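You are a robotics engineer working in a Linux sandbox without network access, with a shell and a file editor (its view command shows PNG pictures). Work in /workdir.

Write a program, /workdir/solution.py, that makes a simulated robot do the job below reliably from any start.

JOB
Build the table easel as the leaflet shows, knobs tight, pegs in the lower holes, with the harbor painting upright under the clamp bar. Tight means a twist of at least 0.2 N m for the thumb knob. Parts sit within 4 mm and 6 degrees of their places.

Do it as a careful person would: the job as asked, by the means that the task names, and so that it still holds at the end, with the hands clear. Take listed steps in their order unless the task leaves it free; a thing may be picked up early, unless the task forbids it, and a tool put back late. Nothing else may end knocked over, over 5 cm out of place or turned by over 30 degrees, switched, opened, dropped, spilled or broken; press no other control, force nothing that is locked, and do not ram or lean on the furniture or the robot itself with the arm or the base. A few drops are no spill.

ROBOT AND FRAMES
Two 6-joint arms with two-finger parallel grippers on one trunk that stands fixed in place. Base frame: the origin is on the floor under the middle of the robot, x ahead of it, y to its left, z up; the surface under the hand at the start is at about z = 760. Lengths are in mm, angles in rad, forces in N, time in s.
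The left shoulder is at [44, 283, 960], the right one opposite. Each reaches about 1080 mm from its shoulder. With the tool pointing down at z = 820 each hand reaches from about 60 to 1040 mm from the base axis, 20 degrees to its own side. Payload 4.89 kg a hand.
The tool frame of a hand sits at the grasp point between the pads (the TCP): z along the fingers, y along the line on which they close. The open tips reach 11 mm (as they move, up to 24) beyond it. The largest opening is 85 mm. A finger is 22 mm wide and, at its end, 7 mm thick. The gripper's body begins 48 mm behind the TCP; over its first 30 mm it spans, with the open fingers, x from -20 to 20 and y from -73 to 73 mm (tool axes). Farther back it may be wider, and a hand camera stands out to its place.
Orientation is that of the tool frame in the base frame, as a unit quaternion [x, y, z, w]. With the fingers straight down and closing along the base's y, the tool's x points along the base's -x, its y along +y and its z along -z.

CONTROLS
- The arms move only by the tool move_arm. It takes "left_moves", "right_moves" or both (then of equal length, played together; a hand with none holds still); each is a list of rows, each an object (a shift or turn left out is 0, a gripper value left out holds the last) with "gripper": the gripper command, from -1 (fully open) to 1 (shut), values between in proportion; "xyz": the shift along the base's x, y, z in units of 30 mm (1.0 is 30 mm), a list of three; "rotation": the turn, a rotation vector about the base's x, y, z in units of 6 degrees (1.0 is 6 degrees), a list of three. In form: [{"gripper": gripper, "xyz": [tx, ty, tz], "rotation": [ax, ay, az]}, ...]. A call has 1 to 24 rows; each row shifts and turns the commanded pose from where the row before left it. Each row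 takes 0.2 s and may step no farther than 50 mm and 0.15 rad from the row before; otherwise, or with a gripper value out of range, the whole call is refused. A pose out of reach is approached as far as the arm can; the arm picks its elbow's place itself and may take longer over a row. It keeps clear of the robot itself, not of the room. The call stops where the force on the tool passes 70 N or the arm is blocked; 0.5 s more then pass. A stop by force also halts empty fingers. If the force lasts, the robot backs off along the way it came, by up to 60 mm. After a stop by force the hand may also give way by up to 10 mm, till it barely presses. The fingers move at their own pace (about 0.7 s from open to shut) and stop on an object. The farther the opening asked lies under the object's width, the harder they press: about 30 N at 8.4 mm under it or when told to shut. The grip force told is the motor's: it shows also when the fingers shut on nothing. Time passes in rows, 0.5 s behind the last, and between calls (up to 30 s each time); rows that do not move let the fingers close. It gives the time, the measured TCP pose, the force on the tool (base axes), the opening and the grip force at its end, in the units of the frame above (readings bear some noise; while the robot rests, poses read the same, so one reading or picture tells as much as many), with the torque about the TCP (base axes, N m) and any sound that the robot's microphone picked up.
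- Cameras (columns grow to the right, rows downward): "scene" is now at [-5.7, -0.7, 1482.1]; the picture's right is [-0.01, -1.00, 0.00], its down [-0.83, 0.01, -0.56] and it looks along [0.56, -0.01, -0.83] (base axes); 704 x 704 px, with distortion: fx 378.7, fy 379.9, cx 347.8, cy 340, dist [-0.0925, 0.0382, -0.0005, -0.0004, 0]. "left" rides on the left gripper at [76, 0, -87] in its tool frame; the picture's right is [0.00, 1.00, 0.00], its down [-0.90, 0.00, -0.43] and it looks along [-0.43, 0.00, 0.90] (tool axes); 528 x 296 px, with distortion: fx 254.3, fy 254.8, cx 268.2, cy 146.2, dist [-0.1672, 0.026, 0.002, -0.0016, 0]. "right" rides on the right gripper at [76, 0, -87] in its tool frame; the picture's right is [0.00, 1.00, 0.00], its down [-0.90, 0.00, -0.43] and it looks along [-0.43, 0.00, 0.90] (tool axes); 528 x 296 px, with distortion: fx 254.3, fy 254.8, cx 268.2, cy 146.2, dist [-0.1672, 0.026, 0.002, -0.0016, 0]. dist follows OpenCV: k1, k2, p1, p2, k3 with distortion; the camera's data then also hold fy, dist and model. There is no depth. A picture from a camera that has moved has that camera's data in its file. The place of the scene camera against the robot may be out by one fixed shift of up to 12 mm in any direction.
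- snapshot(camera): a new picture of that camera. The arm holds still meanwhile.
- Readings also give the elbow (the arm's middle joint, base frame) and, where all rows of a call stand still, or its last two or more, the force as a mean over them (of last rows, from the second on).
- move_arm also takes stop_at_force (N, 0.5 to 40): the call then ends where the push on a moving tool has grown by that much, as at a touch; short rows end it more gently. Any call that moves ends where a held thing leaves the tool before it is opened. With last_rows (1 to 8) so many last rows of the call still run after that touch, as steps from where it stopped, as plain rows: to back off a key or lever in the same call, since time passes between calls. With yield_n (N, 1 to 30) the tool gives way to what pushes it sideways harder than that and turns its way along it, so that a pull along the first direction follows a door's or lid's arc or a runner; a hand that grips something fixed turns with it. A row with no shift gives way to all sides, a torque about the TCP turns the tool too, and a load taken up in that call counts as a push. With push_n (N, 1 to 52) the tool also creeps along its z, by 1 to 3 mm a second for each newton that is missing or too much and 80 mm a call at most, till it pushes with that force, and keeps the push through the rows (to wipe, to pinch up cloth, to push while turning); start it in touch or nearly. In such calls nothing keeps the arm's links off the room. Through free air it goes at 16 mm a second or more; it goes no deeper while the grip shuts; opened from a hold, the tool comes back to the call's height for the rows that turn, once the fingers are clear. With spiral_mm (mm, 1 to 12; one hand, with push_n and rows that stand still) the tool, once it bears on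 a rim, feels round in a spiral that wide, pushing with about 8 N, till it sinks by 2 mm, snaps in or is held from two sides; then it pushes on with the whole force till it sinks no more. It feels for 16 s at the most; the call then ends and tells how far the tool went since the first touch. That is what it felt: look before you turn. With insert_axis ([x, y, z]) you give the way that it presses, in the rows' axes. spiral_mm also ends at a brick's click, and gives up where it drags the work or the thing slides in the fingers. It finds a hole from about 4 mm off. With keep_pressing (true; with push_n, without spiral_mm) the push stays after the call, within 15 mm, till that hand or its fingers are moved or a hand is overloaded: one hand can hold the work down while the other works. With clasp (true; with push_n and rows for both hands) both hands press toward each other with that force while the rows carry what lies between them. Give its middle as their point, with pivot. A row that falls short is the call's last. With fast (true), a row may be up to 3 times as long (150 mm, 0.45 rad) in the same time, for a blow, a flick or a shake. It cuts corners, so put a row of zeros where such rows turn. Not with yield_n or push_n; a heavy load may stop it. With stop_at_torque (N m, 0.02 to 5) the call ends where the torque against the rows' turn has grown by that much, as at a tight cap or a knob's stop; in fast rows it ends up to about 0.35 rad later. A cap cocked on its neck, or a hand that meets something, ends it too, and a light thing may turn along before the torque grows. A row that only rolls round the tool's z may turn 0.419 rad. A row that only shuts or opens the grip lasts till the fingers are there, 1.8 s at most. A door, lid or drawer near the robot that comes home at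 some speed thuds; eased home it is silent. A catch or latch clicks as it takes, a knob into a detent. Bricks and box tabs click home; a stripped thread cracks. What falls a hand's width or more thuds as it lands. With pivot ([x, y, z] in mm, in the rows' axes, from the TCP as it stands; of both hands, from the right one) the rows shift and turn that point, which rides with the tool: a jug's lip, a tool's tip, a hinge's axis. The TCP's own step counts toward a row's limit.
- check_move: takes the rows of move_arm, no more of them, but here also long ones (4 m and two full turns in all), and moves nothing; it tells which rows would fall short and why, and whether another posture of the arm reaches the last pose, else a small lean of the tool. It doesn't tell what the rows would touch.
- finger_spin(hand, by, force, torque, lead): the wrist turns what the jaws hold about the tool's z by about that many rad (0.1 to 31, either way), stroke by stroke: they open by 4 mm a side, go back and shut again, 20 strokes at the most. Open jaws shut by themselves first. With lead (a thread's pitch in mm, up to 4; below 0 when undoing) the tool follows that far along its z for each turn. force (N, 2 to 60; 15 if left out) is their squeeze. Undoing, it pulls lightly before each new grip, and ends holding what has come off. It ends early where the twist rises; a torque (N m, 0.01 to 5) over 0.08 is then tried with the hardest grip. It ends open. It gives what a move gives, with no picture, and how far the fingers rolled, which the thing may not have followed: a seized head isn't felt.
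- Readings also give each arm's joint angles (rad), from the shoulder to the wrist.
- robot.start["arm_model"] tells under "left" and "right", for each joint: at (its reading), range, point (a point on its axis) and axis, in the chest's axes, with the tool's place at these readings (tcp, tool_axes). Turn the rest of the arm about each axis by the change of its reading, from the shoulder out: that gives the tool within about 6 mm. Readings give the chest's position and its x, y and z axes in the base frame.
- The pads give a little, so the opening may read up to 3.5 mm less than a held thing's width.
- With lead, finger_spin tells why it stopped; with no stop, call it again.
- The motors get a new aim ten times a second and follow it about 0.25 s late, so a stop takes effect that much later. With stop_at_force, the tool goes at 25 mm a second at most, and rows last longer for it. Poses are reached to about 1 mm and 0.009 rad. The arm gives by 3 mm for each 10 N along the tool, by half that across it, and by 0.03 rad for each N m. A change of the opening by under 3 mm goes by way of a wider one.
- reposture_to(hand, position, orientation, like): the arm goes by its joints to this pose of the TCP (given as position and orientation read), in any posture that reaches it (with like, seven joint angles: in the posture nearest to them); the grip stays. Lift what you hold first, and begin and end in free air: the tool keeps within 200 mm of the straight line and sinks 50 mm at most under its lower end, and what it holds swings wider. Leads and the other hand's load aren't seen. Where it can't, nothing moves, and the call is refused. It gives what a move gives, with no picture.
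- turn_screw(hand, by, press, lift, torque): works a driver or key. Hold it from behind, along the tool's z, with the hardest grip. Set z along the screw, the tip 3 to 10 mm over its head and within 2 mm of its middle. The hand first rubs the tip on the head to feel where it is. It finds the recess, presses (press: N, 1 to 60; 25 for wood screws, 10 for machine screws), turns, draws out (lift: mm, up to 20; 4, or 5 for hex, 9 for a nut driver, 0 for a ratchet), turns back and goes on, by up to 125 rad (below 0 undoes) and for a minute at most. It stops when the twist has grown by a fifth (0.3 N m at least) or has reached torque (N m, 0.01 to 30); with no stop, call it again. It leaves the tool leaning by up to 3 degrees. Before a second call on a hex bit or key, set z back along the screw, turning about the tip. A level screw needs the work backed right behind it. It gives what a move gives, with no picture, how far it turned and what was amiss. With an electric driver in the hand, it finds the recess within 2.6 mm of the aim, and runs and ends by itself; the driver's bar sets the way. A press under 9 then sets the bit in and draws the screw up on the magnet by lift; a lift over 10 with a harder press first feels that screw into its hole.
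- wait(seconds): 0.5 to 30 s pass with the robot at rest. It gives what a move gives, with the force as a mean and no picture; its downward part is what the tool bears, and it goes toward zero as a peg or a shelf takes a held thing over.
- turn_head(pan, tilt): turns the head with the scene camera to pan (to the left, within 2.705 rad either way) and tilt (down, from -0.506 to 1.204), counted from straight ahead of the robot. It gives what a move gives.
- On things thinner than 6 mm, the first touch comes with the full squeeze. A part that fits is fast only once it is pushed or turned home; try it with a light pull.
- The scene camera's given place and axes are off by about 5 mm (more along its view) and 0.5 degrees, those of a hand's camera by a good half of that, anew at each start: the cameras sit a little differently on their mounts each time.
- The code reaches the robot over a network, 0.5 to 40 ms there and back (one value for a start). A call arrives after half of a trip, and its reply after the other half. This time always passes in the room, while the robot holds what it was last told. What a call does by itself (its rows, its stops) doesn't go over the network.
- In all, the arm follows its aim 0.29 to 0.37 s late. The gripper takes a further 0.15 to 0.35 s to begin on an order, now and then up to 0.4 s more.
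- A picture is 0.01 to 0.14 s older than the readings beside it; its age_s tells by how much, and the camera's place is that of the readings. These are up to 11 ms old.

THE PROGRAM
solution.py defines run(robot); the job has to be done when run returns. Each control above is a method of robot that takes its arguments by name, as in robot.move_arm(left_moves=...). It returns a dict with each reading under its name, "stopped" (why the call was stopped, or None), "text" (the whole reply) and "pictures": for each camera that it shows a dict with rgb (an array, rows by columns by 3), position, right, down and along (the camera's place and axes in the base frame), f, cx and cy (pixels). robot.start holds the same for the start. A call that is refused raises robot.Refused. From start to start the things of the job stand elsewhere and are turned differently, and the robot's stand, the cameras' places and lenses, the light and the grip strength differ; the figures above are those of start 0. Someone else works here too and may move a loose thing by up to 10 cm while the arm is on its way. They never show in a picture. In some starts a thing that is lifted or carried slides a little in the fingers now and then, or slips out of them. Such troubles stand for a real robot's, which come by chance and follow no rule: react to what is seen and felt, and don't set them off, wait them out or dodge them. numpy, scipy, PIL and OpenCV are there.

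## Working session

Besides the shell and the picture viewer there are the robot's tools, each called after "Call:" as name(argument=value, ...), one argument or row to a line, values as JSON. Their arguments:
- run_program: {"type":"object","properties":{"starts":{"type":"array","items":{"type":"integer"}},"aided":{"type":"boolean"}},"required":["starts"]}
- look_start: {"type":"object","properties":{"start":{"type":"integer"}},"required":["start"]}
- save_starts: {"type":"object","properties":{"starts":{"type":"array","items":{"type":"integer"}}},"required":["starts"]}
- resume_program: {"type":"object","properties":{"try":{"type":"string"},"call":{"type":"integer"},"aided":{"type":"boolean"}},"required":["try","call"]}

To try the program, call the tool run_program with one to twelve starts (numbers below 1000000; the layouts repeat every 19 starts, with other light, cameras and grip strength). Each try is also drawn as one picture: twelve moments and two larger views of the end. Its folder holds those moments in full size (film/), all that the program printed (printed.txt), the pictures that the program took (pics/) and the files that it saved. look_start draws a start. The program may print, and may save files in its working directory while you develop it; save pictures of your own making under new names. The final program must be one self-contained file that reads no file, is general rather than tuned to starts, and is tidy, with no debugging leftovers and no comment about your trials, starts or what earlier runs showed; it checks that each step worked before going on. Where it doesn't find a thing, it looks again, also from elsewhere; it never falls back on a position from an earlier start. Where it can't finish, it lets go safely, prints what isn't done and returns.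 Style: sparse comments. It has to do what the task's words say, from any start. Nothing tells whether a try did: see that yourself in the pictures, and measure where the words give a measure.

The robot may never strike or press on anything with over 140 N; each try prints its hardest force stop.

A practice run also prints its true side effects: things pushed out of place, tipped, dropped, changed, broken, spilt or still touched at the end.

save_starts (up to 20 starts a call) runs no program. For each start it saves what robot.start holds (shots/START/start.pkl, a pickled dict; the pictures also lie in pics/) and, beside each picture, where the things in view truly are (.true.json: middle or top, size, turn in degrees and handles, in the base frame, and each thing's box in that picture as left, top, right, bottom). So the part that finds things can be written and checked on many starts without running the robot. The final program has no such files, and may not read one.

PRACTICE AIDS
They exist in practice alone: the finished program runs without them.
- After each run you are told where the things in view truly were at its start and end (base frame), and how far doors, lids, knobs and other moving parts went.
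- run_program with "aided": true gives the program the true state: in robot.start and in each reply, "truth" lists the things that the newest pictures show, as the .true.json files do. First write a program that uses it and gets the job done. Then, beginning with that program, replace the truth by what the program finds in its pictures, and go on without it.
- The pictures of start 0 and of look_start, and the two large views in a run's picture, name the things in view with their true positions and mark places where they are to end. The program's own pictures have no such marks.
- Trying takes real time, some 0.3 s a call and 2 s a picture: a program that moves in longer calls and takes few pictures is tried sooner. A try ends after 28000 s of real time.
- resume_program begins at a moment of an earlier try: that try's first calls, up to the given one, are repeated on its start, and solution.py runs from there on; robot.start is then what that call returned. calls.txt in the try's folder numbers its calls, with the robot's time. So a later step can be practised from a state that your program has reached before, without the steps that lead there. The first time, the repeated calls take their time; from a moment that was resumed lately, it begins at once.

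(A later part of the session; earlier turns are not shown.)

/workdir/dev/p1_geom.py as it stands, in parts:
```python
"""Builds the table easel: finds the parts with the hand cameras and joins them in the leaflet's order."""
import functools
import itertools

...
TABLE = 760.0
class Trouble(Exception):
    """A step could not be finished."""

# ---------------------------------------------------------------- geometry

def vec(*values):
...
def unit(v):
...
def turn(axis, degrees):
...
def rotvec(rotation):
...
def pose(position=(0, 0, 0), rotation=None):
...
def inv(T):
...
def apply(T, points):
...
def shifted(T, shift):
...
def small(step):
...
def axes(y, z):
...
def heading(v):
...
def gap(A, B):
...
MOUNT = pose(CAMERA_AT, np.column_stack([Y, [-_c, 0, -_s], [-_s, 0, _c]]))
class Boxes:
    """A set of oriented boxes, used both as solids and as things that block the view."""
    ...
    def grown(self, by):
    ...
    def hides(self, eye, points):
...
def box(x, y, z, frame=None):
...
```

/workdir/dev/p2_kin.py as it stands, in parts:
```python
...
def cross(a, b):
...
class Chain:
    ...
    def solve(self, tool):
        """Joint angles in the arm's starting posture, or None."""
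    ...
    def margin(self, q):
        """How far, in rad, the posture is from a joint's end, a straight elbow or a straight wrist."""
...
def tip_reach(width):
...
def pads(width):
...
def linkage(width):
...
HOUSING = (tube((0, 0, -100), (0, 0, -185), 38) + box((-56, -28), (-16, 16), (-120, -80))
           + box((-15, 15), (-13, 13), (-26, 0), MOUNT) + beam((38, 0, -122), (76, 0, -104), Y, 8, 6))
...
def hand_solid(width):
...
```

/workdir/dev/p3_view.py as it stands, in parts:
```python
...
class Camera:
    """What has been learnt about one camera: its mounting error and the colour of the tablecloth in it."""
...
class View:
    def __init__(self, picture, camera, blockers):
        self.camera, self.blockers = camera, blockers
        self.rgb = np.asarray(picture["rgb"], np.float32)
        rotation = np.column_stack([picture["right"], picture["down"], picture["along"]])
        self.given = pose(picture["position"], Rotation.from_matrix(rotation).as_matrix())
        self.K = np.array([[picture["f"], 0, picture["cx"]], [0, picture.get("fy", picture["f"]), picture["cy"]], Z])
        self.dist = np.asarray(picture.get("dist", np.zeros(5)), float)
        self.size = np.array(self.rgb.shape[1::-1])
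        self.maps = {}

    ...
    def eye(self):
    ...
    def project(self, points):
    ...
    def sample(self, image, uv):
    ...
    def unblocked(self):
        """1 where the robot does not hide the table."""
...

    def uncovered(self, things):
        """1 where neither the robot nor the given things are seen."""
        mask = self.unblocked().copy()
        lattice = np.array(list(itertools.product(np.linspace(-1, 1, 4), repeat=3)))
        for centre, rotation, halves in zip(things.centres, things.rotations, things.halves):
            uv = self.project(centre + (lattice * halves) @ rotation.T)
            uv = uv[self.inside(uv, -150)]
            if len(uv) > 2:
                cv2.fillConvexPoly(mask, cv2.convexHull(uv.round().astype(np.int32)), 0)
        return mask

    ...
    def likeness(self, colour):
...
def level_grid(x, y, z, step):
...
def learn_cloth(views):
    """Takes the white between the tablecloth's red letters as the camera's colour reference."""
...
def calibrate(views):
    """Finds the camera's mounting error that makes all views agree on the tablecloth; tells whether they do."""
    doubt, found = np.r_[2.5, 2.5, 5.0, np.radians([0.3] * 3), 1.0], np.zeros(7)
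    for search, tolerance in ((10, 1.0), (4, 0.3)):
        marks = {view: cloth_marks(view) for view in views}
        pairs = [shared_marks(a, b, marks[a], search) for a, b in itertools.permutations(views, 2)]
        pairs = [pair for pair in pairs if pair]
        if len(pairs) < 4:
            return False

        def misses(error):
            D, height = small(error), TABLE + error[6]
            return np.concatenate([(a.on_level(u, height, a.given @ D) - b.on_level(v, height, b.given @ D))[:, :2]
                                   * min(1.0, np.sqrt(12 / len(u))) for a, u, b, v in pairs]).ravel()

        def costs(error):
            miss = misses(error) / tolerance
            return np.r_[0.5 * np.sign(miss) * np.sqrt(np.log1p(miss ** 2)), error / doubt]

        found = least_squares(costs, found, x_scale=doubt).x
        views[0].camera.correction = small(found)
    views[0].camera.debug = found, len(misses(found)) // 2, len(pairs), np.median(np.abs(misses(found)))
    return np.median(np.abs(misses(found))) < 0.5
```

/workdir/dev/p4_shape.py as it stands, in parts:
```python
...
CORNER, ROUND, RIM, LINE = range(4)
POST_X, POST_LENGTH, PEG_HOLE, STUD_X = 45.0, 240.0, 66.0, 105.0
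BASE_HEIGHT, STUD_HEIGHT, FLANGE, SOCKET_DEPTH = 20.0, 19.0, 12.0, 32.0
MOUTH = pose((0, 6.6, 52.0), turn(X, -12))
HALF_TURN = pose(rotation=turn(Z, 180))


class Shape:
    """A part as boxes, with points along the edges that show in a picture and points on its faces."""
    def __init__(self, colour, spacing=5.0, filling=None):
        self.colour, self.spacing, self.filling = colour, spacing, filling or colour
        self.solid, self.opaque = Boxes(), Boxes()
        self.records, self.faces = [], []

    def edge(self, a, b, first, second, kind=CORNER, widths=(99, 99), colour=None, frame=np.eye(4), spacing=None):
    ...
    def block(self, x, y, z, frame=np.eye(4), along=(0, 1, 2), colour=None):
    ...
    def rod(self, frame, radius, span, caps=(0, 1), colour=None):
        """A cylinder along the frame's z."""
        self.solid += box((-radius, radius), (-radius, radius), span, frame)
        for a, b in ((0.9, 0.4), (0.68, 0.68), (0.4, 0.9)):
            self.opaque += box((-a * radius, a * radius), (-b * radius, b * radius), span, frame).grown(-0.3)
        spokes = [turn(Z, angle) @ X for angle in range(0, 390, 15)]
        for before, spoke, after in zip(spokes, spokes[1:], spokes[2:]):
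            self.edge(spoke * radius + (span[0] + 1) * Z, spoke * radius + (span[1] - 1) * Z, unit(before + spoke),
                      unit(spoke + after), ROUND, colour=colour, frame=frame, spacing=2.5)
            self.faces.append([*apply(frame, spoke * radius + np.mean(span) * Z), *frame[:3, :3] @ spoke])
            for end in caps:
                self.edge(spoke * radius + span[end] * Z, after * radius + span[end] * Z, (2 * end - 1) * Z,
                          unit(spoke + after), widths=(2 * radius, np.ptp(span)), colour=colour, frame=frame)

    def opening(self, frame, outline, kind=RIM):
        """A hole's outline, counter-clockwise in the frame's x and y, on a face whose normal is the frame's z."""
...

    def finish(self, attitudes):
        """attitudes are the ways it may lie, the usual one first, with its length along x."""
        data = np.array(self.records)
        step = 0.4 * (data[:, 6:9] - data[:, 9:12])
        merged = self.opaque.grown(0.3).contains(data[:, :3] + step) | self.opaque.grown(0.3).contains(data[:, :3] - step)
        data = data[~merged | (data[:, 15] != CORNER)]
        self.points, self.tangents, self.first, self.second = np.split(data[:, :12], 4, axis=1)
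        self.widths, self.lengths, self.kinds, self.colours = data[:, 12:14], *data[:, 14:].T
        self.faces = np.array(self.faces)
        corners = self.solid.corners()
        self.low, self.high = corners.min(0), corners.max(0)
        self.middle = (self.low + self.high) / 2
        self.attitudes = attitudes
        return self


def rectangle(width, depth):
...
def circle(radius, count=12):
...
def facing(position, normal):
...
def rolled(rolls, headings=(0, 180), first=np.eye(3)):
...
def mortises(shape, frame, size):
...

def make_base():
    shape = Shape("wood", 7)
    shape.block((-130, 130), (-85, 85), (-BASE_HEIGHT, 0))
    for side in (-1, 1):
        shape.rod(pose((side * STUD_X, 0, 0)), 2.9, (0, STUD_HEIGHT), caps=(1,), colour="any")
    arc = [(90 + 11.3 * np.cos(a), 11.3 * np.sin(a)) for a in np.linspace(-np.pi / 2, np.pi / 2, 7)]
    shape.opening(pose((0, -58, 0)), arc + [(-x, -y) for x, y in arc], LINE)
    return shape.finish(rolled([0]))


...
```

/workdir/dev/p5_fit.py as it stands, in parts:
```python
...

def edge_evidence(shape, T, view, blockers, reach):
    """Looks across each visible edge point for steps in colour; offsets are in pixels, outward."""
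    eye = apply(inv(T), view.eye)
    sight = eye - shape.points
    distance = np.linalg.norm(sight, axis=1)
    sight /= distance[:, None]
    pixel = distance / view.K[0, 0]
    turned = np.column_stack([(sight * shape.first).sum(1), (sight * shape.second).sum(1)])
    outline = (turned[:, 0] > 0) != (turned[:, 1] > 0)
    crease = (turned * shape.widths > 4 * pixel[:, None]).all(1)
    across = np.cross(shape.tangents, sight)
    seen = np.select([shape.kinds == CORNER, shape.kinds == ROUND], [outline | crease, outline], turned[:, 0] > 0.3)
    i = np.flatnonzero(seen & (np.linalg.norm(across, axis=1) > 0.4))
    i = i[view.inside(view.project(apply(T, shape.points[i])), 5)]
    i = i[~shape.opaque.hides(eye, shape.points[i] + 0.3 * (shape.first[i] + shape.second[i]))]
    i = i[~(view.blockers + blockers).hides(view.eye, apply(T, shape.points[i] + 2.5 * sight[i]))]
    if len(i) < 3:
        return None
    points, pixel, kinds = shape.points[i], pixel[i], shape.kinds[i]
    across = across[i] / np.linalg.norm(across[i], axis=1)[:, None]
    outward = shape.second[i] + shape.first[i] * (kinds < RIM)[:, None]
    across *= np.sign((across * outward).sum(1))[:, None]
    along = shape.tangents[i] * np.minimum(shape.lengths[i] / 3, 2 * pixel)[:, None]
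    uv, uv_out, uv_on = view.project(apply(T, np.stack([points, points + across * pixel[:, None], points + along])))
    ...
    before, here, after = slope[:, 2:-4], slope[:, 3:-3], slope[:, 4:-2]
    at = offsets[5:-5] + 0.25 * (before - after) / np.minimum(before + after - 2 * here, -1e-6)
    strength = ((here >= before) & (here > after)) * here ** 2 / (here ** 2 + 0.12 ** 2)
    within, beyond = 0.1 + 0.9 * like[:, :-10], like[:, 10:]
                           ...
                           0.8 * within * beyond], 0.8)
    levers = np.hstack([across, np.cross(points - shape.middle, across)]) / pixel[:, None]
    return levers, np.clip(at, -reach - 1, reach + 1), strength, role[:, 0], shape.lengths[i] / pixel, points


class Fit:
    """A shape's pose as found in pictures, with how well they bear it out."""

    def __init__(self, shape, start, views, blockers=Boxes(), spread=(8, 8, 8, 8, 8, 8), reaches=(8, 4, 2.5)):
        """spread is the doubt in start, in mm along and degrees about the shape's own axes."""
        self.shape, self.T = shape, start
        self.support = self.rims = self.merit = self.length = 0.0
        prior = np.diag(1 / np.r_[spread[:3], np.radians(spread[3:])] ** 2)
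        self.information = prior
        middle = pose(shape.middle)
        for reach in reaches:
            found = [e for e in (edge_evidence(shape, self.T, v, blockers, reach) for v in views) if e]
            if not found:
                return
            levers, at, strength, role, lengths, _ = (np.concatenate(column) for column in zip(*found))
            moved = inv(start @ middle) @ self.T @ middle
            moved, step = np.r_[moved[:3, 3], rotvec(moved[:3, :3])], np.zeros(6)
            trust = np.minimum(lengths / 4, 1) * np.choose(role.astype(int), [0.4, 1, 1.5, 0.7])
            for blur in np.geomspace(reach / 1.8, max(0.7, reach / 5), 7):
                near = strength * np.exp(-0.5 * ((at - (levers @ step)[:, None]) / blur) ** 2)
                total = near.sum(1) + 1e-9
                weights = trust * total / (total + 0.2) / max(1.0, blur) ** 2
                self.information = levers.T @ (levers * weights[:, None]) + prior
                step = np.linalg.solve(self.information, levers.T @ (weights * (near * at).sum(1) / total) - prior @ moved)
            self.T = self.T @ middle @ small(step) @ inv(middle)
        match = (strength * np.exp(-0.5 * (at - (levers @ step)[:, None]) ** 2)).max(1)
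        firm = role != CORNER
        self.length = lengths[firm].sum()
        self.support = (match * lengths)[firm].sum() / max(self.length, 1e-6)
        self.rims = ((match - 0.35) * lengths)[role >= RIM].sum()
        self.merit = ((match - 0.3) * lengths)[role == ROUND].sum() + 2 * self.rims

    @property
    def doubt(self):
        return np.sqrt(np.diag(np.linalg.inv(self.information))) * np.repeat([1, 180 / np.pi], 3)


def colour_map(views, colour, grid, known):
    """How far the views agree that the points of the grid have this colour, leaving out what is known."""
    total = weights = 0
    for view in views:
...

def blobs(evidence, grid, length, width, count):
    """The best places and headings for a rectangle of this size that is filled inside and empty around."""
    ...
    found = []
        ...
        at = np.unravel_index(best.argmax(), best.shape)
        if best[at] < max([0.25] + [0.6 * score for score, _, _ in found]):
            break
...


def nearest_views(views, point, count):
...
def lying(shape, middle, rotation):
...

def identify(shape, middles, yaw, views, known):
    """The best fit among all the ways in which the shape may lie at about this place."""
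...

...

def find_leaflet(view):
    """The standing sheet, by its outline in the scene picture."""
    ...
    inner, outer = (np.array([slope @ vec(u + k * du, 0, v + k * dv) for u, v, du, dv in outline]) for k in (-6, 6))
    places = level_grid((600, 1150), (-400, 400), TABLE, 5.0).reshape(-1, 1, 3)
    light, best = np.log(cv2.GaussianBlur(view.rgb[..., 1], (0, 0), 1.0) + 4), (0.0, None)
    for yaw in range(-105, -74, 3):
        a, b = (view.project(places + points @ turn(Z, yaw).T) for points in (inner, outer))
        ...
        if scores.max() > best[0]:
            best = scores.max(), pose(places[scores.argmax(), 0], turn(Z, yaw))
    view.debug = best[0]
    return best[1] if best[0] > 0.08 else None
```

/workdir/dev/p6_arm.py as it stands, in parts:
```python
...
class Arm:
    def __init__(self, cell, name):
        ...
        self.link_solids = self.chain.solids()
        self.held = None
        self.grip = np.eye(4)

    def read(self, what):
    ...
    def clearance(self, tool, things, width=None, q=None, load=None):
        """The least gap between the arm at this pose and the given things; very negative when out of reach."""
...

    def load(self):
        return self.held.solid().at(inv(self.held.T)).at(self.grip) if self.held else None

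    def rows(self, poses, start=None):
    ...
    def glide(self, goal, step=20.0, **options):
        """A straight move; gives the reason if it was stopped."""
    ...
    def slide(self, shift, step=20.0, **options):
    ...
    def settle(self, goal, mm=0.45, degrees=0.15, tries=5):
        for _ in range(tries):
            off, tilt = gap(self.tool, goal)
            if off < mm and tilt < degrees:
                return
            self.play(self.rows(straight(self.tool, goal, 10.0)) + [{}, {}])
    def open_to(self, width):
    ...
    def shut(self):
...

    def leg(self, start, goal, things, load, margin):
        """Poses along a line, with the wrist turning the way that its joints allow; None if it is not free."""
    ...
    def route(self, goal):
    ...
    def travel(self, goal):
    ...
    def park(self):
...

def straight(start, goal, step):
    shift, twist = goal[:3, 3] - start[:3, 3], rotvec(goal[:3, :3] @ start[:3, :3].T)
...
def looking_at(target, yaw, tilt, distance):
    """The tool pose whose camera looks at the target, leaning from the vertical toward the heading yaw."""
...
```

```bash
cd /workdir
cd dev; python - <<'E'
import re
s=open('p3_view.py').read()
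s=s.replace('''    def __init__(self, picture, camera, blockers):
        self.camera, self.blockers = camera, blockers
''','''    """A picture, with the robot's solids and the known things that stood in it when it was taken."""

    def __init__(self, picture, camera, blockers, things):
        self.camera, self.blockers, self.things = camera, blockers, things
''')
s=s.replace('''    def uncovered(self, things):
        """1 where neither the robot nor the given things are seen."""
        mask = self.unblocked().copy()
''','''    def others(self, part):
        return sum((solid for thing, solid in self.things.items() if thing is not part), Boxes())

    def uncovered(self, part):
        """1 where neither the robot nor a known thing other than this part is seen."""
        mask, things = self.unblocked().copy(), self.others(part).grown(1.8)
''')
s=s.replace("    views[0].camera.debug = found, len(misses(found)) // 2, len(pairs), np.median(np.abs(misses(found)))\n","")
open('p3_view.py','w').write(s)

s=open('p4_shape.py').read()
s=s.replace('''    def finish(self, attitudes):
        """attitudes are the ways it may lie, the usual one first, with its length along x."""
''','''    def holds(self, centres, across, towards, width, depths, tilts=(0,), cost=0.0):
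        """Adds grasps; depth is how far the pads' lowest corner passes the centre, tilt is about the closing line."""
        for centre, toward, depth, tilt, side in itertools.product(centres, towards, depths, tilts, (1, -1)):
            z = turn(across, tilt) @ toward
            bite = (depth - 11 * abs(np.sin(np.radians(tilt)))) / np.cos(np.radians(tilt))
            T = pose(centre + z * (bite - tip_reach(width)), axes(side * across, z))
            lever = np.linalg.norm(centre - np.mean(centres, 0))
            self.grasps.append(Grasp(T, width, cost + lever / 40 + abs(tilt) / 30 + (max(depths) - depth) / 3))

    def finish(self, attitudes, axis=Z, fold=1):
        """attitudes are the ways it may lie, the usual one first; it looks the same fold times about the axis."""
        self.symmetries = [pose(rotation=turn(axis, 360 * k / fold)) for k in range(fold)]
        self.grasps.sort(key=lambda grasp: grasp.cost)
''')
s=s.replace("        self.records, self.faces = [], []\n","        self.records, self.grasps = [], []\n")
s=re.sub(r"            us, vs = \(np.linspace.*?\(2 \* side - 1\)\]\)\n","",s,flags=re.S)
s=s.replace("            self.faces.append([*apply(frame, spoke * radius + np.mean(span) * Z), *frame[:3, :3] @ spoke])\n","")
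s=s.replace("        self.faces = np.array(self.faces)\n","")
s=s.replace("HALF_TURN = pose(rotation=turn(Z, 180))\n",'Grasp = collections.namedtuple("Grasp", "T width cost")\n')
a=s.index('def make_base')
s=s[:a]+'''def along_x(places, y, z):
    return [vec(x, y, z) for x in places]


def make_base():
    shape = Shape("wood", 7)
    shape.block((-130, 130), (-85, 85), (-BASE_HEIGHT, 0))
    for side in (-1, 1):
        shape.rod(pose((side * STUD_X, 0, 0)), 2.9, (0, STUD_HEIGHT), caps=(1,), colour="any")
    arc = [(90 + 11.3 * np.cos(a), 11.3 * np.sin(a)) for a in np.linspace(-np.pi / 2, np.pi / 2, 7)]
    shape.opening(pose((0, -58, 0)), arc + [(-x, -y) for x, y in arc], LINE)
    return shape.finish(rolled([0]))


def make_rail():
    shape = Shape("wood")
    shape.block((-124, 124), (-20, 20), (0, FLANGE))
    shape.block((-66, 66), (-15, 15), (-43, 0), MOUTH)
    mortises(shape, MOUTH, (23.0, 15.0))
    for side in (-1, 1):
        shape.opening(pose((side * STUD_X, 0, FLANGE)), circle(3.4))
    shape.holds(apply(MOUTH, along_x((0, -20, 20), 0, -12)), MOUTH[:3, 1], [-MOUTH[:3, 2]], 30, [14], (0, -20, 20))
    shape.holds(along_x((-85, 85), 0, 6), Z, [Y, -Y], 12, [6], cost=2)
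    return shape.finish(rolled([0, 20, -20, 90, -90]))


def make_post():
    shape = Shape("wood")
    shape.block((-11, 11), (-7, 7), (2.5, POST_LENGTH - 2.5), along=(2,))
    shape.block((-9.3, 9.3), (-5.3, 5.3), (0, POST_LENGTH), along=(0, 1))
    for height, side in itertools.product((PEG_HOLE, PEG_HOLE + 22), (-1, 1)):
        shape.opening(facing((0, 7 * side, height), Y * side), circle(4.15))
    places, tilts = [vec(0, 0, z) for z in range(60, 230, 20)], (0, -15, -30, -45, 30)
    shape.holds(places, X, [Y], 22, [10, 5], tilts)
    shape.holds(places, Y, [-X], 14, [9], tilts, cost=1)
    return shape.finish(rolled(range(0, 180, 30), first=axes(-Z, X)), Z, 2)


def make_ledge():
    shape = Shape("wood")
    shape.block((-95, 95), (-29.5, 15.5), (0, 15.5))
    shape.block((-95, 95), (-29.5, -21), (14.5, 23))
    mortises(shape, pose((0, 0, 15.5)), (23.5, 15.2))
    mortises(shape, pose(rotation=turn(X, 180)), (23.5, 15.2))
    shape.holds(along_x((0, -40, 40, -78, 78), -7, 8), Y, [-Z, Z], 45, [11, 6], (0, -20, 20, -30, 30, -40, 40))
    shape.holds(along_x((0, -75, 75), -15, 11.5), Z, [Y], 23, [4], cost=3)
    return shape.finish(rolled(range(0, 360, 30)))


def make_clamp():
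    shape = Shape("walnut")
    shape.block((-72, 72), (-25.5, 15.3), (0, 14))
    shape.block((-72, 72), (-25.5, -18.5), (-6, 1))
    mortises(shape, pose((0, 0, 14)), (23.5, 15.2))
    mortises(shape, pose(rotation=turn(X, 180)), (23.5, 15.2))
    shape.holds(along_x((0, -12, 12, -55, 55), -5.1, 7), Y, [-Z, Z], 40.8, [9, 5, 2], (0, -15, 15, -35, 35))
    shape.holds(along_x((0, -55, 55), -15, 4), Z, [Y, -Y], 20, [7], cost=3)
    return shape.finish(rolled(range(0, 360, 30)))


def make_top():
    shape = Shape("wood")
    shape.block((-68, 68), (-14, 14), (0, 22))
    mortises(shape, pose(rotation=turn(X, 180)), (23.0, 15.0))
    shape.holds(along_x((0, -20, 20, -45, 45), 0, 11), Y, [-Z, Z], 28, [8, 3], (0, -20, 20))
    shape.holds(along_x((0, -15, 15, -50, 50), 0, 11), Z, [Y], 22, [9], (0, -25, 25), cost=2)
    return shape.finish(rolled(range(0, 360, 30), [0]), Z, 2)


def make_peg():
    shape, frame = Shape("walnut"), facing((0, 0, 0), Y)
    shape.rod(frame, 7.5, (-18, 0))
    shape.rod(frame, 3.85, (0, 24), caps=(1,))
    shape.holds([vec(0, -13, 0)], X, [-Z], 15, [5.8], (15, 22, 30, 38, 45))
    shape.holds([vec(0, 18, 0)], X, [-Z, -Y], 7.7, [5], cost=3)
    return shape.finish(rolled([0], first=turn(Z, 90)) + rolled([90], [0]), Y, 24)


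def make_knob():
    shape = Shape("black")
    shape.rod(np.eye(4), 13.0, (9.5, 21))
    shape.rod(np.eye(4), 6.8, (0, 6.5), caps=(0,))
    shape.opaque += box((-7, 7), (-7, 7), (7, 10))
    shape.opening(pose(rotation=turn(X, 180)), circle(2.9))
    shape.holds([vec(0, 0, 15)], Y, [-Z], 26, [6, 3])
    shape.holds([vec(0, 0, 3)], Y, [Z], 13.6, [2.5], cost=3)
    shape.holds([vec(0, 0, -5.5)], Y, [X], 13.6, [7], cost=3)
    attitudes = rolled([0, 180], [0]) + rolled([85], range(0, 360, 45)) + rolled([25, 155], range(0, 360, 90))
    return shape.finish(attitudes, Z, 24)


def make_painting():
    shape = Shape("white", filling="paint")
    shape.block((-76, 76), (-51, 51), (0, 4))
    shape.opening(pose((0, 0, 4)), rectangle(142, 92), LINE)
    return shape.finish(rolled([0], [0]))


def make_board():
    shape = Shape("grey", 8)
    shape.block((-140, 140), (-117.5, 117.5), (0, 8))
    return shape.finish(rolled([0], [0]))


def make_leaflet():
    shape = Shape("white", 10)
    shape.block((-210, 210), (0, 1), (0, 297), pose((0, 0, 6), turn(X, -27)))
    shape.solid += box((-210, 210), (135, 195), (0, 265))
    return shape.finish([np.eye(3)])


def rests(places):
    return sum((box((x - 5, x + 5), (y - half, y + half), (8, 16)) for x, y, half in places), Boxes())


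BASE, RAIL, POST, LEDGE, CLAMP, TOP = make_base(), make_rail(), make_post(), make_ledge(), make_clamp(), make_top()
PEG, KNOB, PAINTING, BOARD, LEAFLET = make_peg(), make_knob(), make_painting(), make_board(), make_leaflet()
KNOB_BOARD_RESTS = rests([(x, y, 14) for x in (-111, 16) for y in (-35, -98)] + [(97, 80, 4), (97, 20, 4)])
POST_BOARD_RESTS = rests([(x, y, 14) for x in (-82, 82) for y in (-93, -39)] + [(-70, 22, 20), (70, 22, 20)])
'''
open('p4_shape.py','w').write(s)
s=open('p1_geom.py').read()
s=s.replace("import functools\n","import collections\nimport functools\n")
open('p1_geom.py','w').write(s)

s=open('p5_fit.py').read()
s=s.replace("def edge_evidence(shape, T, view, blockers, reach):","def edge_evidence(part, T, view, reach):")
s=s.replace('''    eye = apply(inv(T), view.eye)
    sight''','''    shape, eye = part.shape, apply(inv(T), view.eye)
    sight''')
s=s.replace("(view.blockers + blockers).hides","(view.blockers + view.others(part)).hides")
s=s.replace("    levers = np.hstack([across, np.cross(points - shape.middle, across)]) / pixel[:, None]\n    return levers, np.clip(at, -reach - 1, reach + 1), strength, role[:, 0], shape.lengths[i] / pixel, points",
"    return points, across, pixel, np.clip(at, -reach - 1, reach + 1), strength, role[:, 0], shape.lengths[i] / pixel")
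a=s.index('class Fit'); b=s.index('def blobs')
s=s[:a]+'''class Fit:
    """A part's pose as found in pictures, with how well they bear it out."""

    def __init__(self, part, start, views, spread, reaches=(8, 4, 2.5), about=None):
        """spread is the doubt in start, in mm along and degrees about the axes of a frame on the part."""
        self.T = start
        self.support = self.weakest = self.merit = self.length = 0.0
        prior = np.diag(1 / np.r_[spread[:3], np.radians(spread[3:])] ** 2)
        about = pose(part.shape.middle) if about is None else about
        for reach in reaches:
            found = [e for e in (edge_evidence(part, self.T, view, reach) for view in views) if e]
            if not found:
                return
            points, across, pixel, at, strength, role, lengths = (np.concatenate(column) for column in zip(*found))
            pull = across @ about[:3, :3]
            levers = np.hstack([pull, np.cross(apply(inv(about), points), pull)]) / pixel[:, None]
            moved = inv(start @ about) @ self.T @ about
            moved, step = np.r_[moved[:3, 3], rotvec(moved[:3, :3])], np.zeros(6)
            trust = np.minimum(lengths / 4, 1) * np.choose(role.astype(int), [0.4, 1, 1.5, 0.7])
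            for blur in np.geomspace(reach / 1.8, max(0.7, reach / 5), 7):
                near = strength * np.exp(-0.5 * ((at - (levers @ step)[:, None]) / blur) ** 2)
                total = near.sum(1) + 1e-9
                weights = trust * total / (total + 0.2) / max(1.0, blur) ** 2
                step = np.linalg.solve(levers.T @ (levers * weights[:, None]) + prior,
                                       levers.T @ (weights * (near * at).sum(1) / total) - prior @ moved)
            self.T = self.T @ about @ small(step) @ inv(about)
        slop = np.maximum(1.0, 0.6 / pixel)[:, None]
        match = (strength * np.exp(-0.5 * ((at - (levers @ step)[:, None]) / slop) ** 2)).max(1)
        lengths = lengths * (role != CORNER)
        self.length = lengths.sum()
        self.support = match @ lengths / max(self.length, 1e-6)
        self.merit = (match - 0.3) @ (lengths * np.where(role >= RIM, 2, 1))
        shares = across ** 4 * lengths[:, None]
        self.weakest = ((match @ shares + 10 * self.support) / (shares.sum(0) + 10)).min()

    @property
    def good(self):
        return self.length > 30 and self.support > 0.42 and self.weakest > 0.3


def colour_map(part, views, grid):
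    """How far the views agree that the points of the grid have the part's colour, leaving out what is known."""
    total = weights = 0
    for view in views:
        uv = view.project(grid)
        weight = view.sample(view.uncovered(part), uv) * 250 ** 2 / ((grid - view.eye) ** 2).sum(-1)
        total, weights = total + weight * view.sample(view.likeness(part.shape.filling), uv), weights + weight
    return (total / (weights + 0.05)).astype(np.float32) ** 2


'''+s[b:]
s=s.replace("max([0.25] +","max([0.15] +")
a=s.index('def identify'); b=s.index('def find_leaflet')
s=s[:a]+'''def identify(part, middles, yaw, views):
    """The best fit among all the ways in which the part may lie at about this place."""
    shape, views, loose = part.shape, nearest_views(views, middles[0], 6), (10, 10, 10, 12, 12, 12)

    def attempt(middle, yaw, attitude, reaches):
        return Fit(part, lying(shape, middle, turn(Z, yaw) @ attitude), views, loose, reaches)

    rough = max((attempt(middle, yaw, shape.attitudes[0], (10, 5, 3)) for middle in middles), key=lambda f: f.merit)
    middle, yaw = apply(rough.T, shape.middle), heading(rough.T[:3, :3] @ shape.attitudes[0].T @ X)
    fits = sorted((attempt(middle, yaw, attitude, (6, 3)) for attitude in shape.attitudes), key=lambda f: -f.merit)
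    return max((Fit(part, fit.T, views, loose, (4, 2.5)) for fit in fits[:4]), key=lambda f: f.merit)


def search(part, views, x, y, lifts=(2, 14)):
    """The part's best fit in this stretch of the table, apart from the things that are known; else None."""
    shape = part.shape
    length, width, height = np.abs(shape.attitudes[0]) @ (shape.high - shape.low)
    grid = level_grid(x, y, TABLE + np.mean(lifts) + min(height, 24) / 2, 2.0)
    best, best_worth = None, 0.0
    for score, place, yaw in blobs(colour_map(part, views, grid), grid, length, width, 3):
        fit = identify(part, [vec(*place[:2], TABLE + lift + height / 2) for lift in lifts], yaw, views)
        if fit.good and fit.merit * score > best_worth:
            best, best_worth = fit, fit.merit * score
    return best


'''+s[b:]
s=s.replace("    view.debug = best[0]\n","").replace("level_grid((600, 1150), (-400, 400), TABLE, 5.0)","level_grid((600, 1150), (-350, 350), TABLE + 6, 6.0)").replace("pose(places[scores.argmax(), 0], turn(Z, yaw))","pose(places[scores.argmax(), 0] - 6 * Z, turn(Z, yaw))").replace("range(-105, -74, 3)","range(-102, -77, 4)")
open('p5_fit.py','w').write(s)

s=open('p6_arm.py').read()
s=s.replace('''    def load(self):
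        return self.held.solid().at(inv(self.held.T)).at(self.grip) if self.held else None
''','''    def slack(self, tool, things, width):
        """Like clearance, but the pads may come four times as near."""
        q = self.chain.solve(tool)
        if self.chain.margin(q) < 0.12:
            return -100.0
        upper, fore, *wrist = self.links(q)
        return min(hand_slack(tool, things, width), sum(wrist, fore).distance(things) - 10,
                   HOUSING.at(tool).distance(fore + upper) - 8)

    def load(self):
        return self.held.solid().at(inv(self.tool)) if self.held else None
''')
s=s.replace('''def straight(''','''def hand_slack(tool, things, width):
    return min(4 * pads(round(width)).at(tool).distance(things, 5), (linkage(round(width)) + HOUSING).at(tool).distance(things, 20))


def backed(tool, distance):
    return shifted(tool, -distance * tool[:3, 2])


def straight(''')
s=s.replace("        self.held = None\n        self.grip = np.eye(4)\n","        self.camera = Camera()\n        self.held, self.grip, self.held_width = None, np.eye(4), 0.0\n")
open('p6_arm.py','w').write(s)
E
cat > p7_cell.py <<'E'


# ---------------------------------------------------------------- what is known of the table

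# Survey targets (ahead of the leaflet's foot, to the hand's side) with the camera's heading, lean and distance.
SURVEY = [(-150, 130, 0, 10, 340), (-150, 400, 0, 10, 340), (-190, 440, -90, 25, 290), (-200, 480, 0, 55, 260),
          (-190, 440, 90, 35, 270), (-220, 130, 55, 35, 300)]
RESTING = (3, 3, 2, 3, 3, 3)


class Part:
    def __init__(self, name, shape):
        self.name, self.shape, self.T = name, shape, None
        self.carried, self.placed = [], False

    @property
    def middle(self):
        return apply(self.T, self.shape.middle)

    def family(self):
        return [self] + [member for part in self.carried for member in part.family()]

    def solid(self):
        return sum((part.shape.solid.at(part.T) for part in self.family()), Boxes())

    def move(self, T):
        """Sets the pose, and takes along what is mounted on the part."""
        change = T @ inv(self.T)
        for part in self.family():
            part.T = change @ part.T


def level(T, shape, height):
    """The pose of a shape that lies flat at this height, with its front toward the robot."""
    yaw = (heading(T[:3, 0]) + 180) % 180 - 180
    return pose(vec(*apply(T, shape.middle)[:2], height), turn(Z, yaw))


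class Cell:
    def __init__(self, robot):
        self.robot, self.reading = robot, robot.start
        self.arms = {name: Arm(self, name) for name in ("left", "right")}
        self.leaflet, self.boards, self.fixtures = Part("leaflet", LEAFLET), [], Boxes()
        self.unknown = box((380, 1500), (-1000, 1000), (TABLE, TABLE + 70))
        self.base, self.rail, self.ledge = Part("base", BASE), Part("socket rail", RAIL), Part("ledge", LEDGE)
        self.clamp, self.top = Part("clamp bar", CLAMP), Part("top rail", TOP)
        self.painting = Part("painting", PAINTING)
        self.posts, self.pegs, self.knobs = ([Part(name, shape) for _ in range(2)] for name, shape in (
            ("post", POST), ("peg", PEG), ("knob", KNOB)))
        self.parts = [self.base, self.rail, self.ledge, *self.posts, self.top, self.clamp, self.painting,
                      *self.pegs, *self.knobs]

    def call(self, name, **arguments):
        reply = getattr(self.robot, name)(**arguments)
        if "left_position" in reply:
            self.reading = reply
        for arm in self.arms.values():
            if arm.held:
                arm.held.move(arm.tool @ arm.grip)
        return reply

    def obstacles(self, without=()):
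        things = box((380, 1500), (-1000, 1000), (TABLE - 100, TABLE)) + self.unknown + self.fixtures
        if self.leaflet.T is not None:
            surroundings = (box((-900, 900), (55, 700), (0, 28)) + box((-900, 900), (190, 700), (0, 400))
                            + box((830, 1000), (-900, 700), (-300, 900)))
            things += (LEAFLET.solid.grown(4) + surroundings).at(self.leaflet.T)
        left_out = [member for part in without if part for member in part.family()]
        return sum((p.shape.solid.at(p.T) for p in self.parts if p.T is not None and p not in left_out), things)

    def things(self):
        return {part: part.shape.opaque.at(part.T) for part in self.parts if part.T is not None}

    def snap(self, *arms):
        self.call("wait", seconds=0.5)
        views = []
        for arm in arms:
            picture = self.call("snapshot", camera=arm.name)["pictures"][arm.name]
            blockers = (pads(arm.width) + linkage(arm.width)).at(arm.tool).grown(1.2) + arm.other.solid().grown(2)
            views.append(View(picture, arm.camera, blockers, self.things()))
        return views

    def find_leaflet(self):
        for pan, tilt in ((0.0, 0.8), (0.3, 0.7), (-0.3, 0.7)):
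            self.call("turn_head", pan=pan, tilt=tilt)
            view = View(self.call("snapshot", camera="scene")["pictures"]["scene"], Camera(), Boxes(), {})
            learn_cloth([view])
            self.leaflet.T = find_leaflet(view)
            if self.leaflet.T is not None:
                return view
        raise Trouble("the leaflet that marks the workplace was not found")

    def sweep(self, arm, swing=0):
        """Pictures of this arm's half of the table."""
        views = []
        for ahead, aside, yaw, tilt, distance in SURVEY:
            target = apply(self.leaflet.T, (-aside * arm.side, ahead + swing, 0))
            goal = looking_at(target, swing - yaw * arm.side, tilt, distance)
            if arm.route(goal) is not None:
                arm.travel(goal)
                views += self.snap(arm)
        arm.park()
        return views

    def search_table(self, part, views):
        x, y = self.leaflet.T[:2, 3]
        return search(part, views, (x - 430, x + 130), (y - 760, y + 760))

    def survey(self):
        for arm in self.arms.values():
            arm.open_to(85)
            arm.park()
        scene, views = self.find_leaflet(), []
        for arm in self.arms.values():
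            own = []
            for swing in (0, 25, -25):
                own += self.sweep(arm, swing)
                learn_cloth(own)
                if calibrate(own):
                    break
            views += own
        self.leaflet.T = Fit(self.leaflet, self.leaflet.T, views + [scene], (15, 15, 1, 1, 0.5, 2), (14, 8, 4)).T
        self.boards = [Part("board", BOARD) for _ in range(2)]
        for part in self.parts + self.boards:
            for swing in (30, -30, None):
                fit = self.search_table(part, views)
                if fit or swing is None:
                    break
                views += [view for arm in self.arms.values() for view in self.sweep(arm, swing)]
            if not fit:
                raise Trouble(f"the {part.name} was not found")
            part.T = level(fit.T, BOARD, TABLE) if part.shape is BOARD else fit.T
            for view in views:
                view.things[part] = part.shape.opaque.at(part.T)
        self.boards.sort(key=lambda board: np.linalg.norm(board.middle - self.painting.middle))
        for board, rests in zip(self.boards, (KNOB_BOARD_RESTS, POST_BOARD_RESTS)):
            self.fixtures += (BOARD.solid + rests).at(board.T)
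        self.unknown = Boxes()

    def viewpoints(self, arm, parts, focus, distance, radius, unlike=(), avoid=Boxes()):
        """Tool poses for pictures of the parts near the focus, best first, from other sides than the eyes given."""
        points = np.vstack([apply(p.T, p.shape.points + 0.8 * (p.shape.first + p.shape.second)) for p in parts])
        points = points[np.argsort(np.linalg.norm(points - focus, axis=1))[:max(
            40, (np.linalg.norm(points - focus, axis=1) < radius).sum())]]
        points = points[::max(1, len(points) // 70)]
        things, hiding = arm.surroundings() + avoid.grown(14), sum(self.things().values(), arm.other.solid() + avoid)
        found = []
        for yaw, tilt, farther in itertools.product(range(-180, 180, 20), (15, 35, 52, 68), (1.0, 1.3)):
            goal = looking_at(focus, yaw, tilt, distance * farther)
            q = arm.chain.solve(goal)
            if arm.chain.margin(q) < 0.15 or arm.clearance(goal, things, 85, q) < 18:
                continue
            camera = goal @ MOUNT
            local = apply(inv(camera), points)
            seen = (np.abs(local[:, :2]) < local[:, 2:] * (1.1, 0.56)).all(1)
            seen &= ~(hiding + (pads(85) + linkage(85)).at(goal)).hides(camera[:3, 3], points)
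            apart = min([np.degrees(np.arccos(np.clip(unit(eye - focus) @ -camera[:3, 2], -1, 1))) for eye in unlike] + [70])
            found.append((seen.mean(), apart / 70, np.abs(q - arm.joints).sum() / 25 + (farther - 1) * 0.7, goal))
        most = max([seen for seen, *_ in found] + [0.01])
        found.sort(key=lambda entry: entry[2] - entry[0] / most * (0.5 + entry[1]))
        return [goal for *_, goal in found]

    def stand_by(self, arm, *arguments, **options):
        """Takes an empty hand to the best viewpoint that it can get to; tells whether there was one."""
        if arm.width < 80:
            arm.open_to(85)
        for goal in self.viewpoints(arm, *arguments, **options)[:8]:
            if arm.route(goal) is not None:
                arm.travel(goal)
                return True
        return False

    def look(self, arm, parts, focus, distance, radius, count=2):
        views = []
        for _ in range(count):
            if self.stand_by(arm, parts, focus, distance, radius, [view.eye for view in views]):
                views += self.snap(arm)
        return views

    def track(self, part, views, spread=RESTING, about=None):
        """Follows a small shift of the part; tells whether it is still about where it was."""
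        fit = Fit(part, part.T, views, spread, (10, 5, 2.5), about)
        log("track", part.name, fit, part.T)
        if fit.good:
            part.move(fit.T)
        return fit.good

    def free_arm(self, point):
        return max((arm for arm in self.arms.values() if not arm.held), key=lambda arm: arm.side * point[1])

    def refind(self, part):
        """Looks for a part that has been moved or has fallen: first nearby, then all over the table."""
        place = vec(*part.middle[:2], TABLE + 15)
        arm, views = self.free_arm(place), []
        if not arm.other.held:
            arm.other.park()
        for stage in range(3):
            if stage == 0:
                views += self.look(arm, [part], place, 300, 200, 4)
            else:
                views += [v for a in self.arms.values() if not a.held for v in self.sweep(a, 30 * (stage - 1))]
            for view, member in itertools.product(views, part.family()):
                view.things.pop(member, None)
            fit = self.search_table(part, views) if stage else search(
                part, views, place[0] + vec(-260, 260), place[1] + vec(-260, 260))
            log("refind", part.name, fit, part.T)
            if fit:
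                return part.move(fit.T)
        raise Trouble(f"the {part.name} is not to be found")

    def inspect(self, part):
        """Takes a close look at a loose part."""
        size = (part.shape.high - part.shape.low).max()
        for _ in range(3):
            arm = self.free_arm(part.middle)
            if not arm.other.held:
                arm.other.park()
            views = self.look(arm, [part], part.middle, 165 + size / 5, size, 3 if part.shape is KNOB else 2)
            if part.shape is KNOB:
                fit = identify(part, [part.middle], 0, views)
                log("identify", part.name, fit, part.T)
                if fit.good:
                    return part.move(fit.T)
            elif self.track(part, views):
                return
            self.refind(part)
E
cat > p8_grasp.py <<'E'


# ---------------------------------------------------------------- taking parts

OPENING, RELEASE, ENOUGH = 14.0, 8.0, 4.0
GRIPPED = (3, 0.6, 3, 0.7, 5, 0.7)
Choice = collections.namedtuple("Choice", "worth arm grasp symmetry")


def lowest(values):
    """The least of the slacks, or the first that is too small."""
    least = 14.0
    for value in values:
        least = min(least, value)
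        if least < ENOUGH:
            break
    return least


def taking_slack(arm, part, tool, width, things, opening=OPENING):
    stations = [(tool, width + opening), (tool, width), (backed(tool, 25), width + opening), (backed(tool, 60), 85),
                (shifted(tool, 50 * Z), width)]
    return lowest(arm.slack(T, things, w) for T, w in stations)


def setting_slack(arm, tools, width, things):
    stations = [(backed(tools[-1], d), width + RELEASE) for d in (0, 30, 60)] + [(T, width) for T in tools[:-1]]
    return lowest(arm.slack(T, things, w) for T, w in stations)


def best_symmetry(arm, part, grasp, slack, tool):
    """The way round that leaves the most room, for a part that looks the same in several."""
    options = []
    for S in part.shape.symmetries:
        room = slack(S)
        if room >= ENOUGH:
            q = arm.chain.solve(tool @ S @ grasp.T)
            effort = 0.3 * abs(q[5]) + 0.6 * max(0.0, 0.6 - arm.chain.margin(q)) - 0.002 * arm.side * tool[1, 3]
            options.append(Choice(room / 3 - effort, arm, grasp, S))
    return max(options, key=lambda choice: choice.worth, default=None)


def ways_to_take(cell, part, arm, grasp):
    things = cell.obstacles(without=[part])
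    if hand_slack(grasp.T, part.shape.solid, grasp.width + OPENING) < 2:
        return None
    return best_symmetry(arm, part, grasp, lambda S: taking_slack(
        arm, part, part.T @ S @ grasp.T, grasp.width, things), part.T)


def ways_to_set(cell, part, arm, grasp, path):
    things = cell.obstacles(without=[part])
    return best_symmetry(arm, part, grasp, lambda S: setting_slack(
        arm, [T @ S @ grasp.T for T in path], grasp.width, things), path[-1])


def plan_direct(cell, part, path, suits):
    """The best grasp with which one hand can both take the part and set it; else None."""
    best, best_worth = None, -np.inf
    for grasp, arm in itertools.product(filter(suits, part.shape.grasps), cell.arms.values()):
        if 10.5 - grasp.cost < best_worth:
            break
        taking = ways_to_take(cell, part, arm, grasp)
        setting = taking and ways_to_set(cell, part, arm, grasp, path)
        if setting and taking.worth + setting.worth - grasp.cost > best_worth:
            best, best_worth = taking, taking.worth + setting.worth - grasp.cost
    return best


def hands_slack(first, second):
    """The room between two hands on one part, while one comes and the other goes."""
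    return lowest(hand_slack(backed(a.T, d), hand_solid(round(b.width)).at(b.T), a.width + RELEASE)
                  for a, b in ((first, second), (second, first)) for d in (0, 25, 60))


def meeting_place(cell, part, giver, first, second):
    """A pose of the part in the air at which both arms can hold it; else None."""
    things, best, best_worth = cell.obstacles(without=[part]), None, -np.inf
    random = np.random.default_rng(0)
    for rotation in Rotation.random(700, random).as_matrix():
        T = lying(part.shape, apply(cell.leaflet.T, random.uniform([-300, -290, 150], [300, -170, 300])), rotation)
        tools = T @ first.T, T @ second.T
        joints = [arm.chain.solve(tool) for arm, tool in zip((giver, giver.other), tools)]
        worth = min(0.6, *(arm.chain.margin(q) for arm, q in zip((giver, giver.other), joints)))
        if worth < 0.25:
            continue
        worth -= (T[2, 3] - TABLE) / 600 + 0.05 * sum(abs(q[5]) for q in joints)
        if worth > best_worth and part.shape.solid.at(T).distance(things) > 25:
            links = [sum(arm.links(q), Boxes()).grown(15) for arm, q in zip((giver, giver.other), joints)]
            if lowest(arm.slack(backed(tool, d), things.grown(15) + other, 85) for d in (0, 70)
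                      for arm, tool, other in zip((giver, giver.other), tools, links[::-1])) > 12:
                best, best_worth = T, worth
    return best


def plan_handover(cell, part, path, suits):
    """A grasp to take the part, one for the other hand that suits its place, and where the hands meet."""
    pairs = []
    for giver in cell.arms.values():
        takings = list(filter(None, (ways_to_take(cell, part, giver, grasp) for grasp in part.shape.grasps)))
        settings = list(filter(None, (ways_to_set(cell, part, giver.other, grasp, path)
                                      for grasp in filter(suits, part.shape.grasps))))
        for taking, setting in itertools.product(takings, settings):
            worth = taking.worth + setting.worth - taking.grasp.cost - setting.grasp.cost
            for S in part.shape.symmetries[::max(1, len(part.shape.symmetries) // 4)]:
                pairs.append((worth, taking, setting.grasp._replace(T=S @ setting.grasp.T)))
    pairs.sort(key=lambda pair: -pair[0])
    roomy = ((worth + room / 3, taking, second) for worth, taking, second in pairs
             if (room := hands_slack(taking.grasp, second)) >= ENOUGH)
    for _, taking, second in sorted(itertools.islice(roomy, 30), key=lambda pair: -pair[0])[:10]:
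        place = meeting_place(cell, part, taking.arm, taking.grasp, second)
        if place is not None:
            return taking, second, place
    return None


def close_in(cell, arm, part, grasp, opening=OPENING):
    """Brings the open hand around the part and shuts it; tells whether it holds the part as meant."""
    arm.open_to(85)
    arm.travel(backed(part.T @ grasp.T, 60))
    views = cell.snap(arm)
    if not (check_grip(cell, arm.other, views) if arm.other.held else cell.track(part, views, (1, 1, 0.5, 1, 1, 1))):
        return False
    tool = part.T @ grasp.T
    arm.open_to(grasp.width + opening)
    arm.glide(backed(tool, 30))
    arm.settle(backed(tool, 30))
    if not Fit(part, part.T, cell.snap(arm), (1, 1, 1, 1, 1, 1), (4, 2.5)).good:
        log("gone at last look")
        arm.glide(backed(tool, 60))
        return False
    stopped = arm.glide(tool, 2.5, stop_at_force=4.0)
    log("descent", stopped, gap(arm.tool, tool))
    if gap(arm.tool, tool)[0] < 2.5:
        if stopped:
            arm.glide(backed(arm.tool, 1.5))
        else:
            arm.settle(tool)
        width = arm.shut()
        log("shut", width, grasp.width, arm.read("contact_force"))
        if -4.0 < width - grasp.width < 2.0:
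            arm.take(part, inv(grasp.T) @ inv(tool) @ part.T @ grasp.T @ inv(grasp.T) if False else inv(grasp.T))
            return True
        arm.open_to(max(width, grasp.width) + RELEASE)
    arm.glide(backed(tool, 60), 10.0)
    return False


def check_grip(cell, arm, views):
    """Measures how the part lies in the hand; tells whether it was seen there."""
    part, pad = arm.held, inv(arm.grip) @ pose((0, 0, 15))
    starts = [np.eye(4)] + [small(np.r_[x, 0, z, 0, np.radians(tilt), 0]) for x, z, tilt in (
        (0, 6, 0), (6, 0, 0), (-6, 0, 0), (0, 0, 8), (0, 0, -8))]
    fit = max((Fit(part, part.T @ pad @ D @ inv(pad), views, GRIPPED, (12, 6, 3, 2.5), pad) for D in starts),
              key=lambda fit: fit.merit)
    log("grip", part.name, fit, part.T)
    if fit.good:
        arm.grip = inv(arm.tool) @ fit.T
        part.move(fit.T)
    return fit.good


def lift(arm, height=50.0):
    arm.slide(8 * Z, 3.0, stop_at_force=20.0)
    arm.slide((height - 8) * Z, 12.0)
    arm.confirm_hold()


def let_go(arm, back=60.0):
    width = arm.held_width
    arm.held = None
    arm.open_to(width + RELEASE + 1)
    arm.glide(backed(arm.tool, 15), 4.0, stop_at_force=10.0)
    arm.glide(backed(arm.tool, back - 15), 15.0)


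def fetch(cell, part, path, suits=lambda grasp: True):
    """Gets the part into a hand with a grasp that suits the path to its place; gives that hand."""
    for _ in range(5):
        cell.inspect(part)
        taking, second, place = plan_direct(cell, part, path, suits), None, None
        if taking is None:
            plan = plan_handover(cell, part, path, suits)
            if plan is None:
                raise Trouble(f"the {part.name} cannot be grasped where it lies")
            taking, second, place = plan
        arm = taking.arm
        log("plan", part.name, arm.name, taking.worth, taking.grasp.cost, taking.grasp.T[:3, 2:].T, second is not None)
        part.T = part.T @ taking.symmetry
        arm.other.park()
        if not close_in(cell, arm, part, taking.grasp):
            continue
        lift(arm)
        if second is None:
            return arm
        arm.travel(place @ inv(arm.grip))
        for _ in range(3):
            arm.confirm_hold()
            if close_in(cell, arm.other, part, second, RELEASE):
                let_go(arm)
                arm.other.confirm_hold()
                return arm.other
        raise Trouble(f"the {part.name} could not be handed over")
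    raise Trouble(f"the {part.name} could not be taken")
E
python - <<'E'
s=open('p8_grasp.py').read()
s=s.replace("arm.take(part, inv(grasp.T) @ inv(tool) @ part.T @ grasp.T @ inv(grasp.T) if False else inv(grasp.T))","arm.held, arm.held_width = part, width\n            arm.grip = inv(grasp.T) @ pose() if True else None")
s=s.replace("            arm.grip = inv(grasp.T) @ pose() if True else None","            arm.grip = shifted(inv(grasp.T), apply(inv(arm.tool), tool[:3, 3]) * (1, 0, 1))")
open('p8_grasp.py','w').write(s)
s=open('p6_arm.py').read()
s=s.replace('''    def leg(''','''    def confirm_hold(self):
        if self.held and self.read("width") < self.held_width - min(3.0, 0.5 * self.held_width):
            part, self.held = self.held, None
            raise Dropped(part)

    def leg(''')
s=s.replace('''        off, tilt = gap(self.tool, goal)
        if stopped or''','''        off, tilt = gap(self.tool, goal)
        self.confirm_hold()
        if stopped or''')
open('p6_arm.py','w').write(s)
s=open('p1_geom.py').read()
s=s.replace('''# ---------------------------------------------------------------- geometry''','''class Dropped(Trouble):
    def __init__(self, part):
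        super().__init__(f"the {part.name} slipped out of the fingers")
        self.part = part


# ---------------------------------------------------------------- geometry''')
open('p1_geom.py','w').write(s)
E
```

```text
(no output)
```

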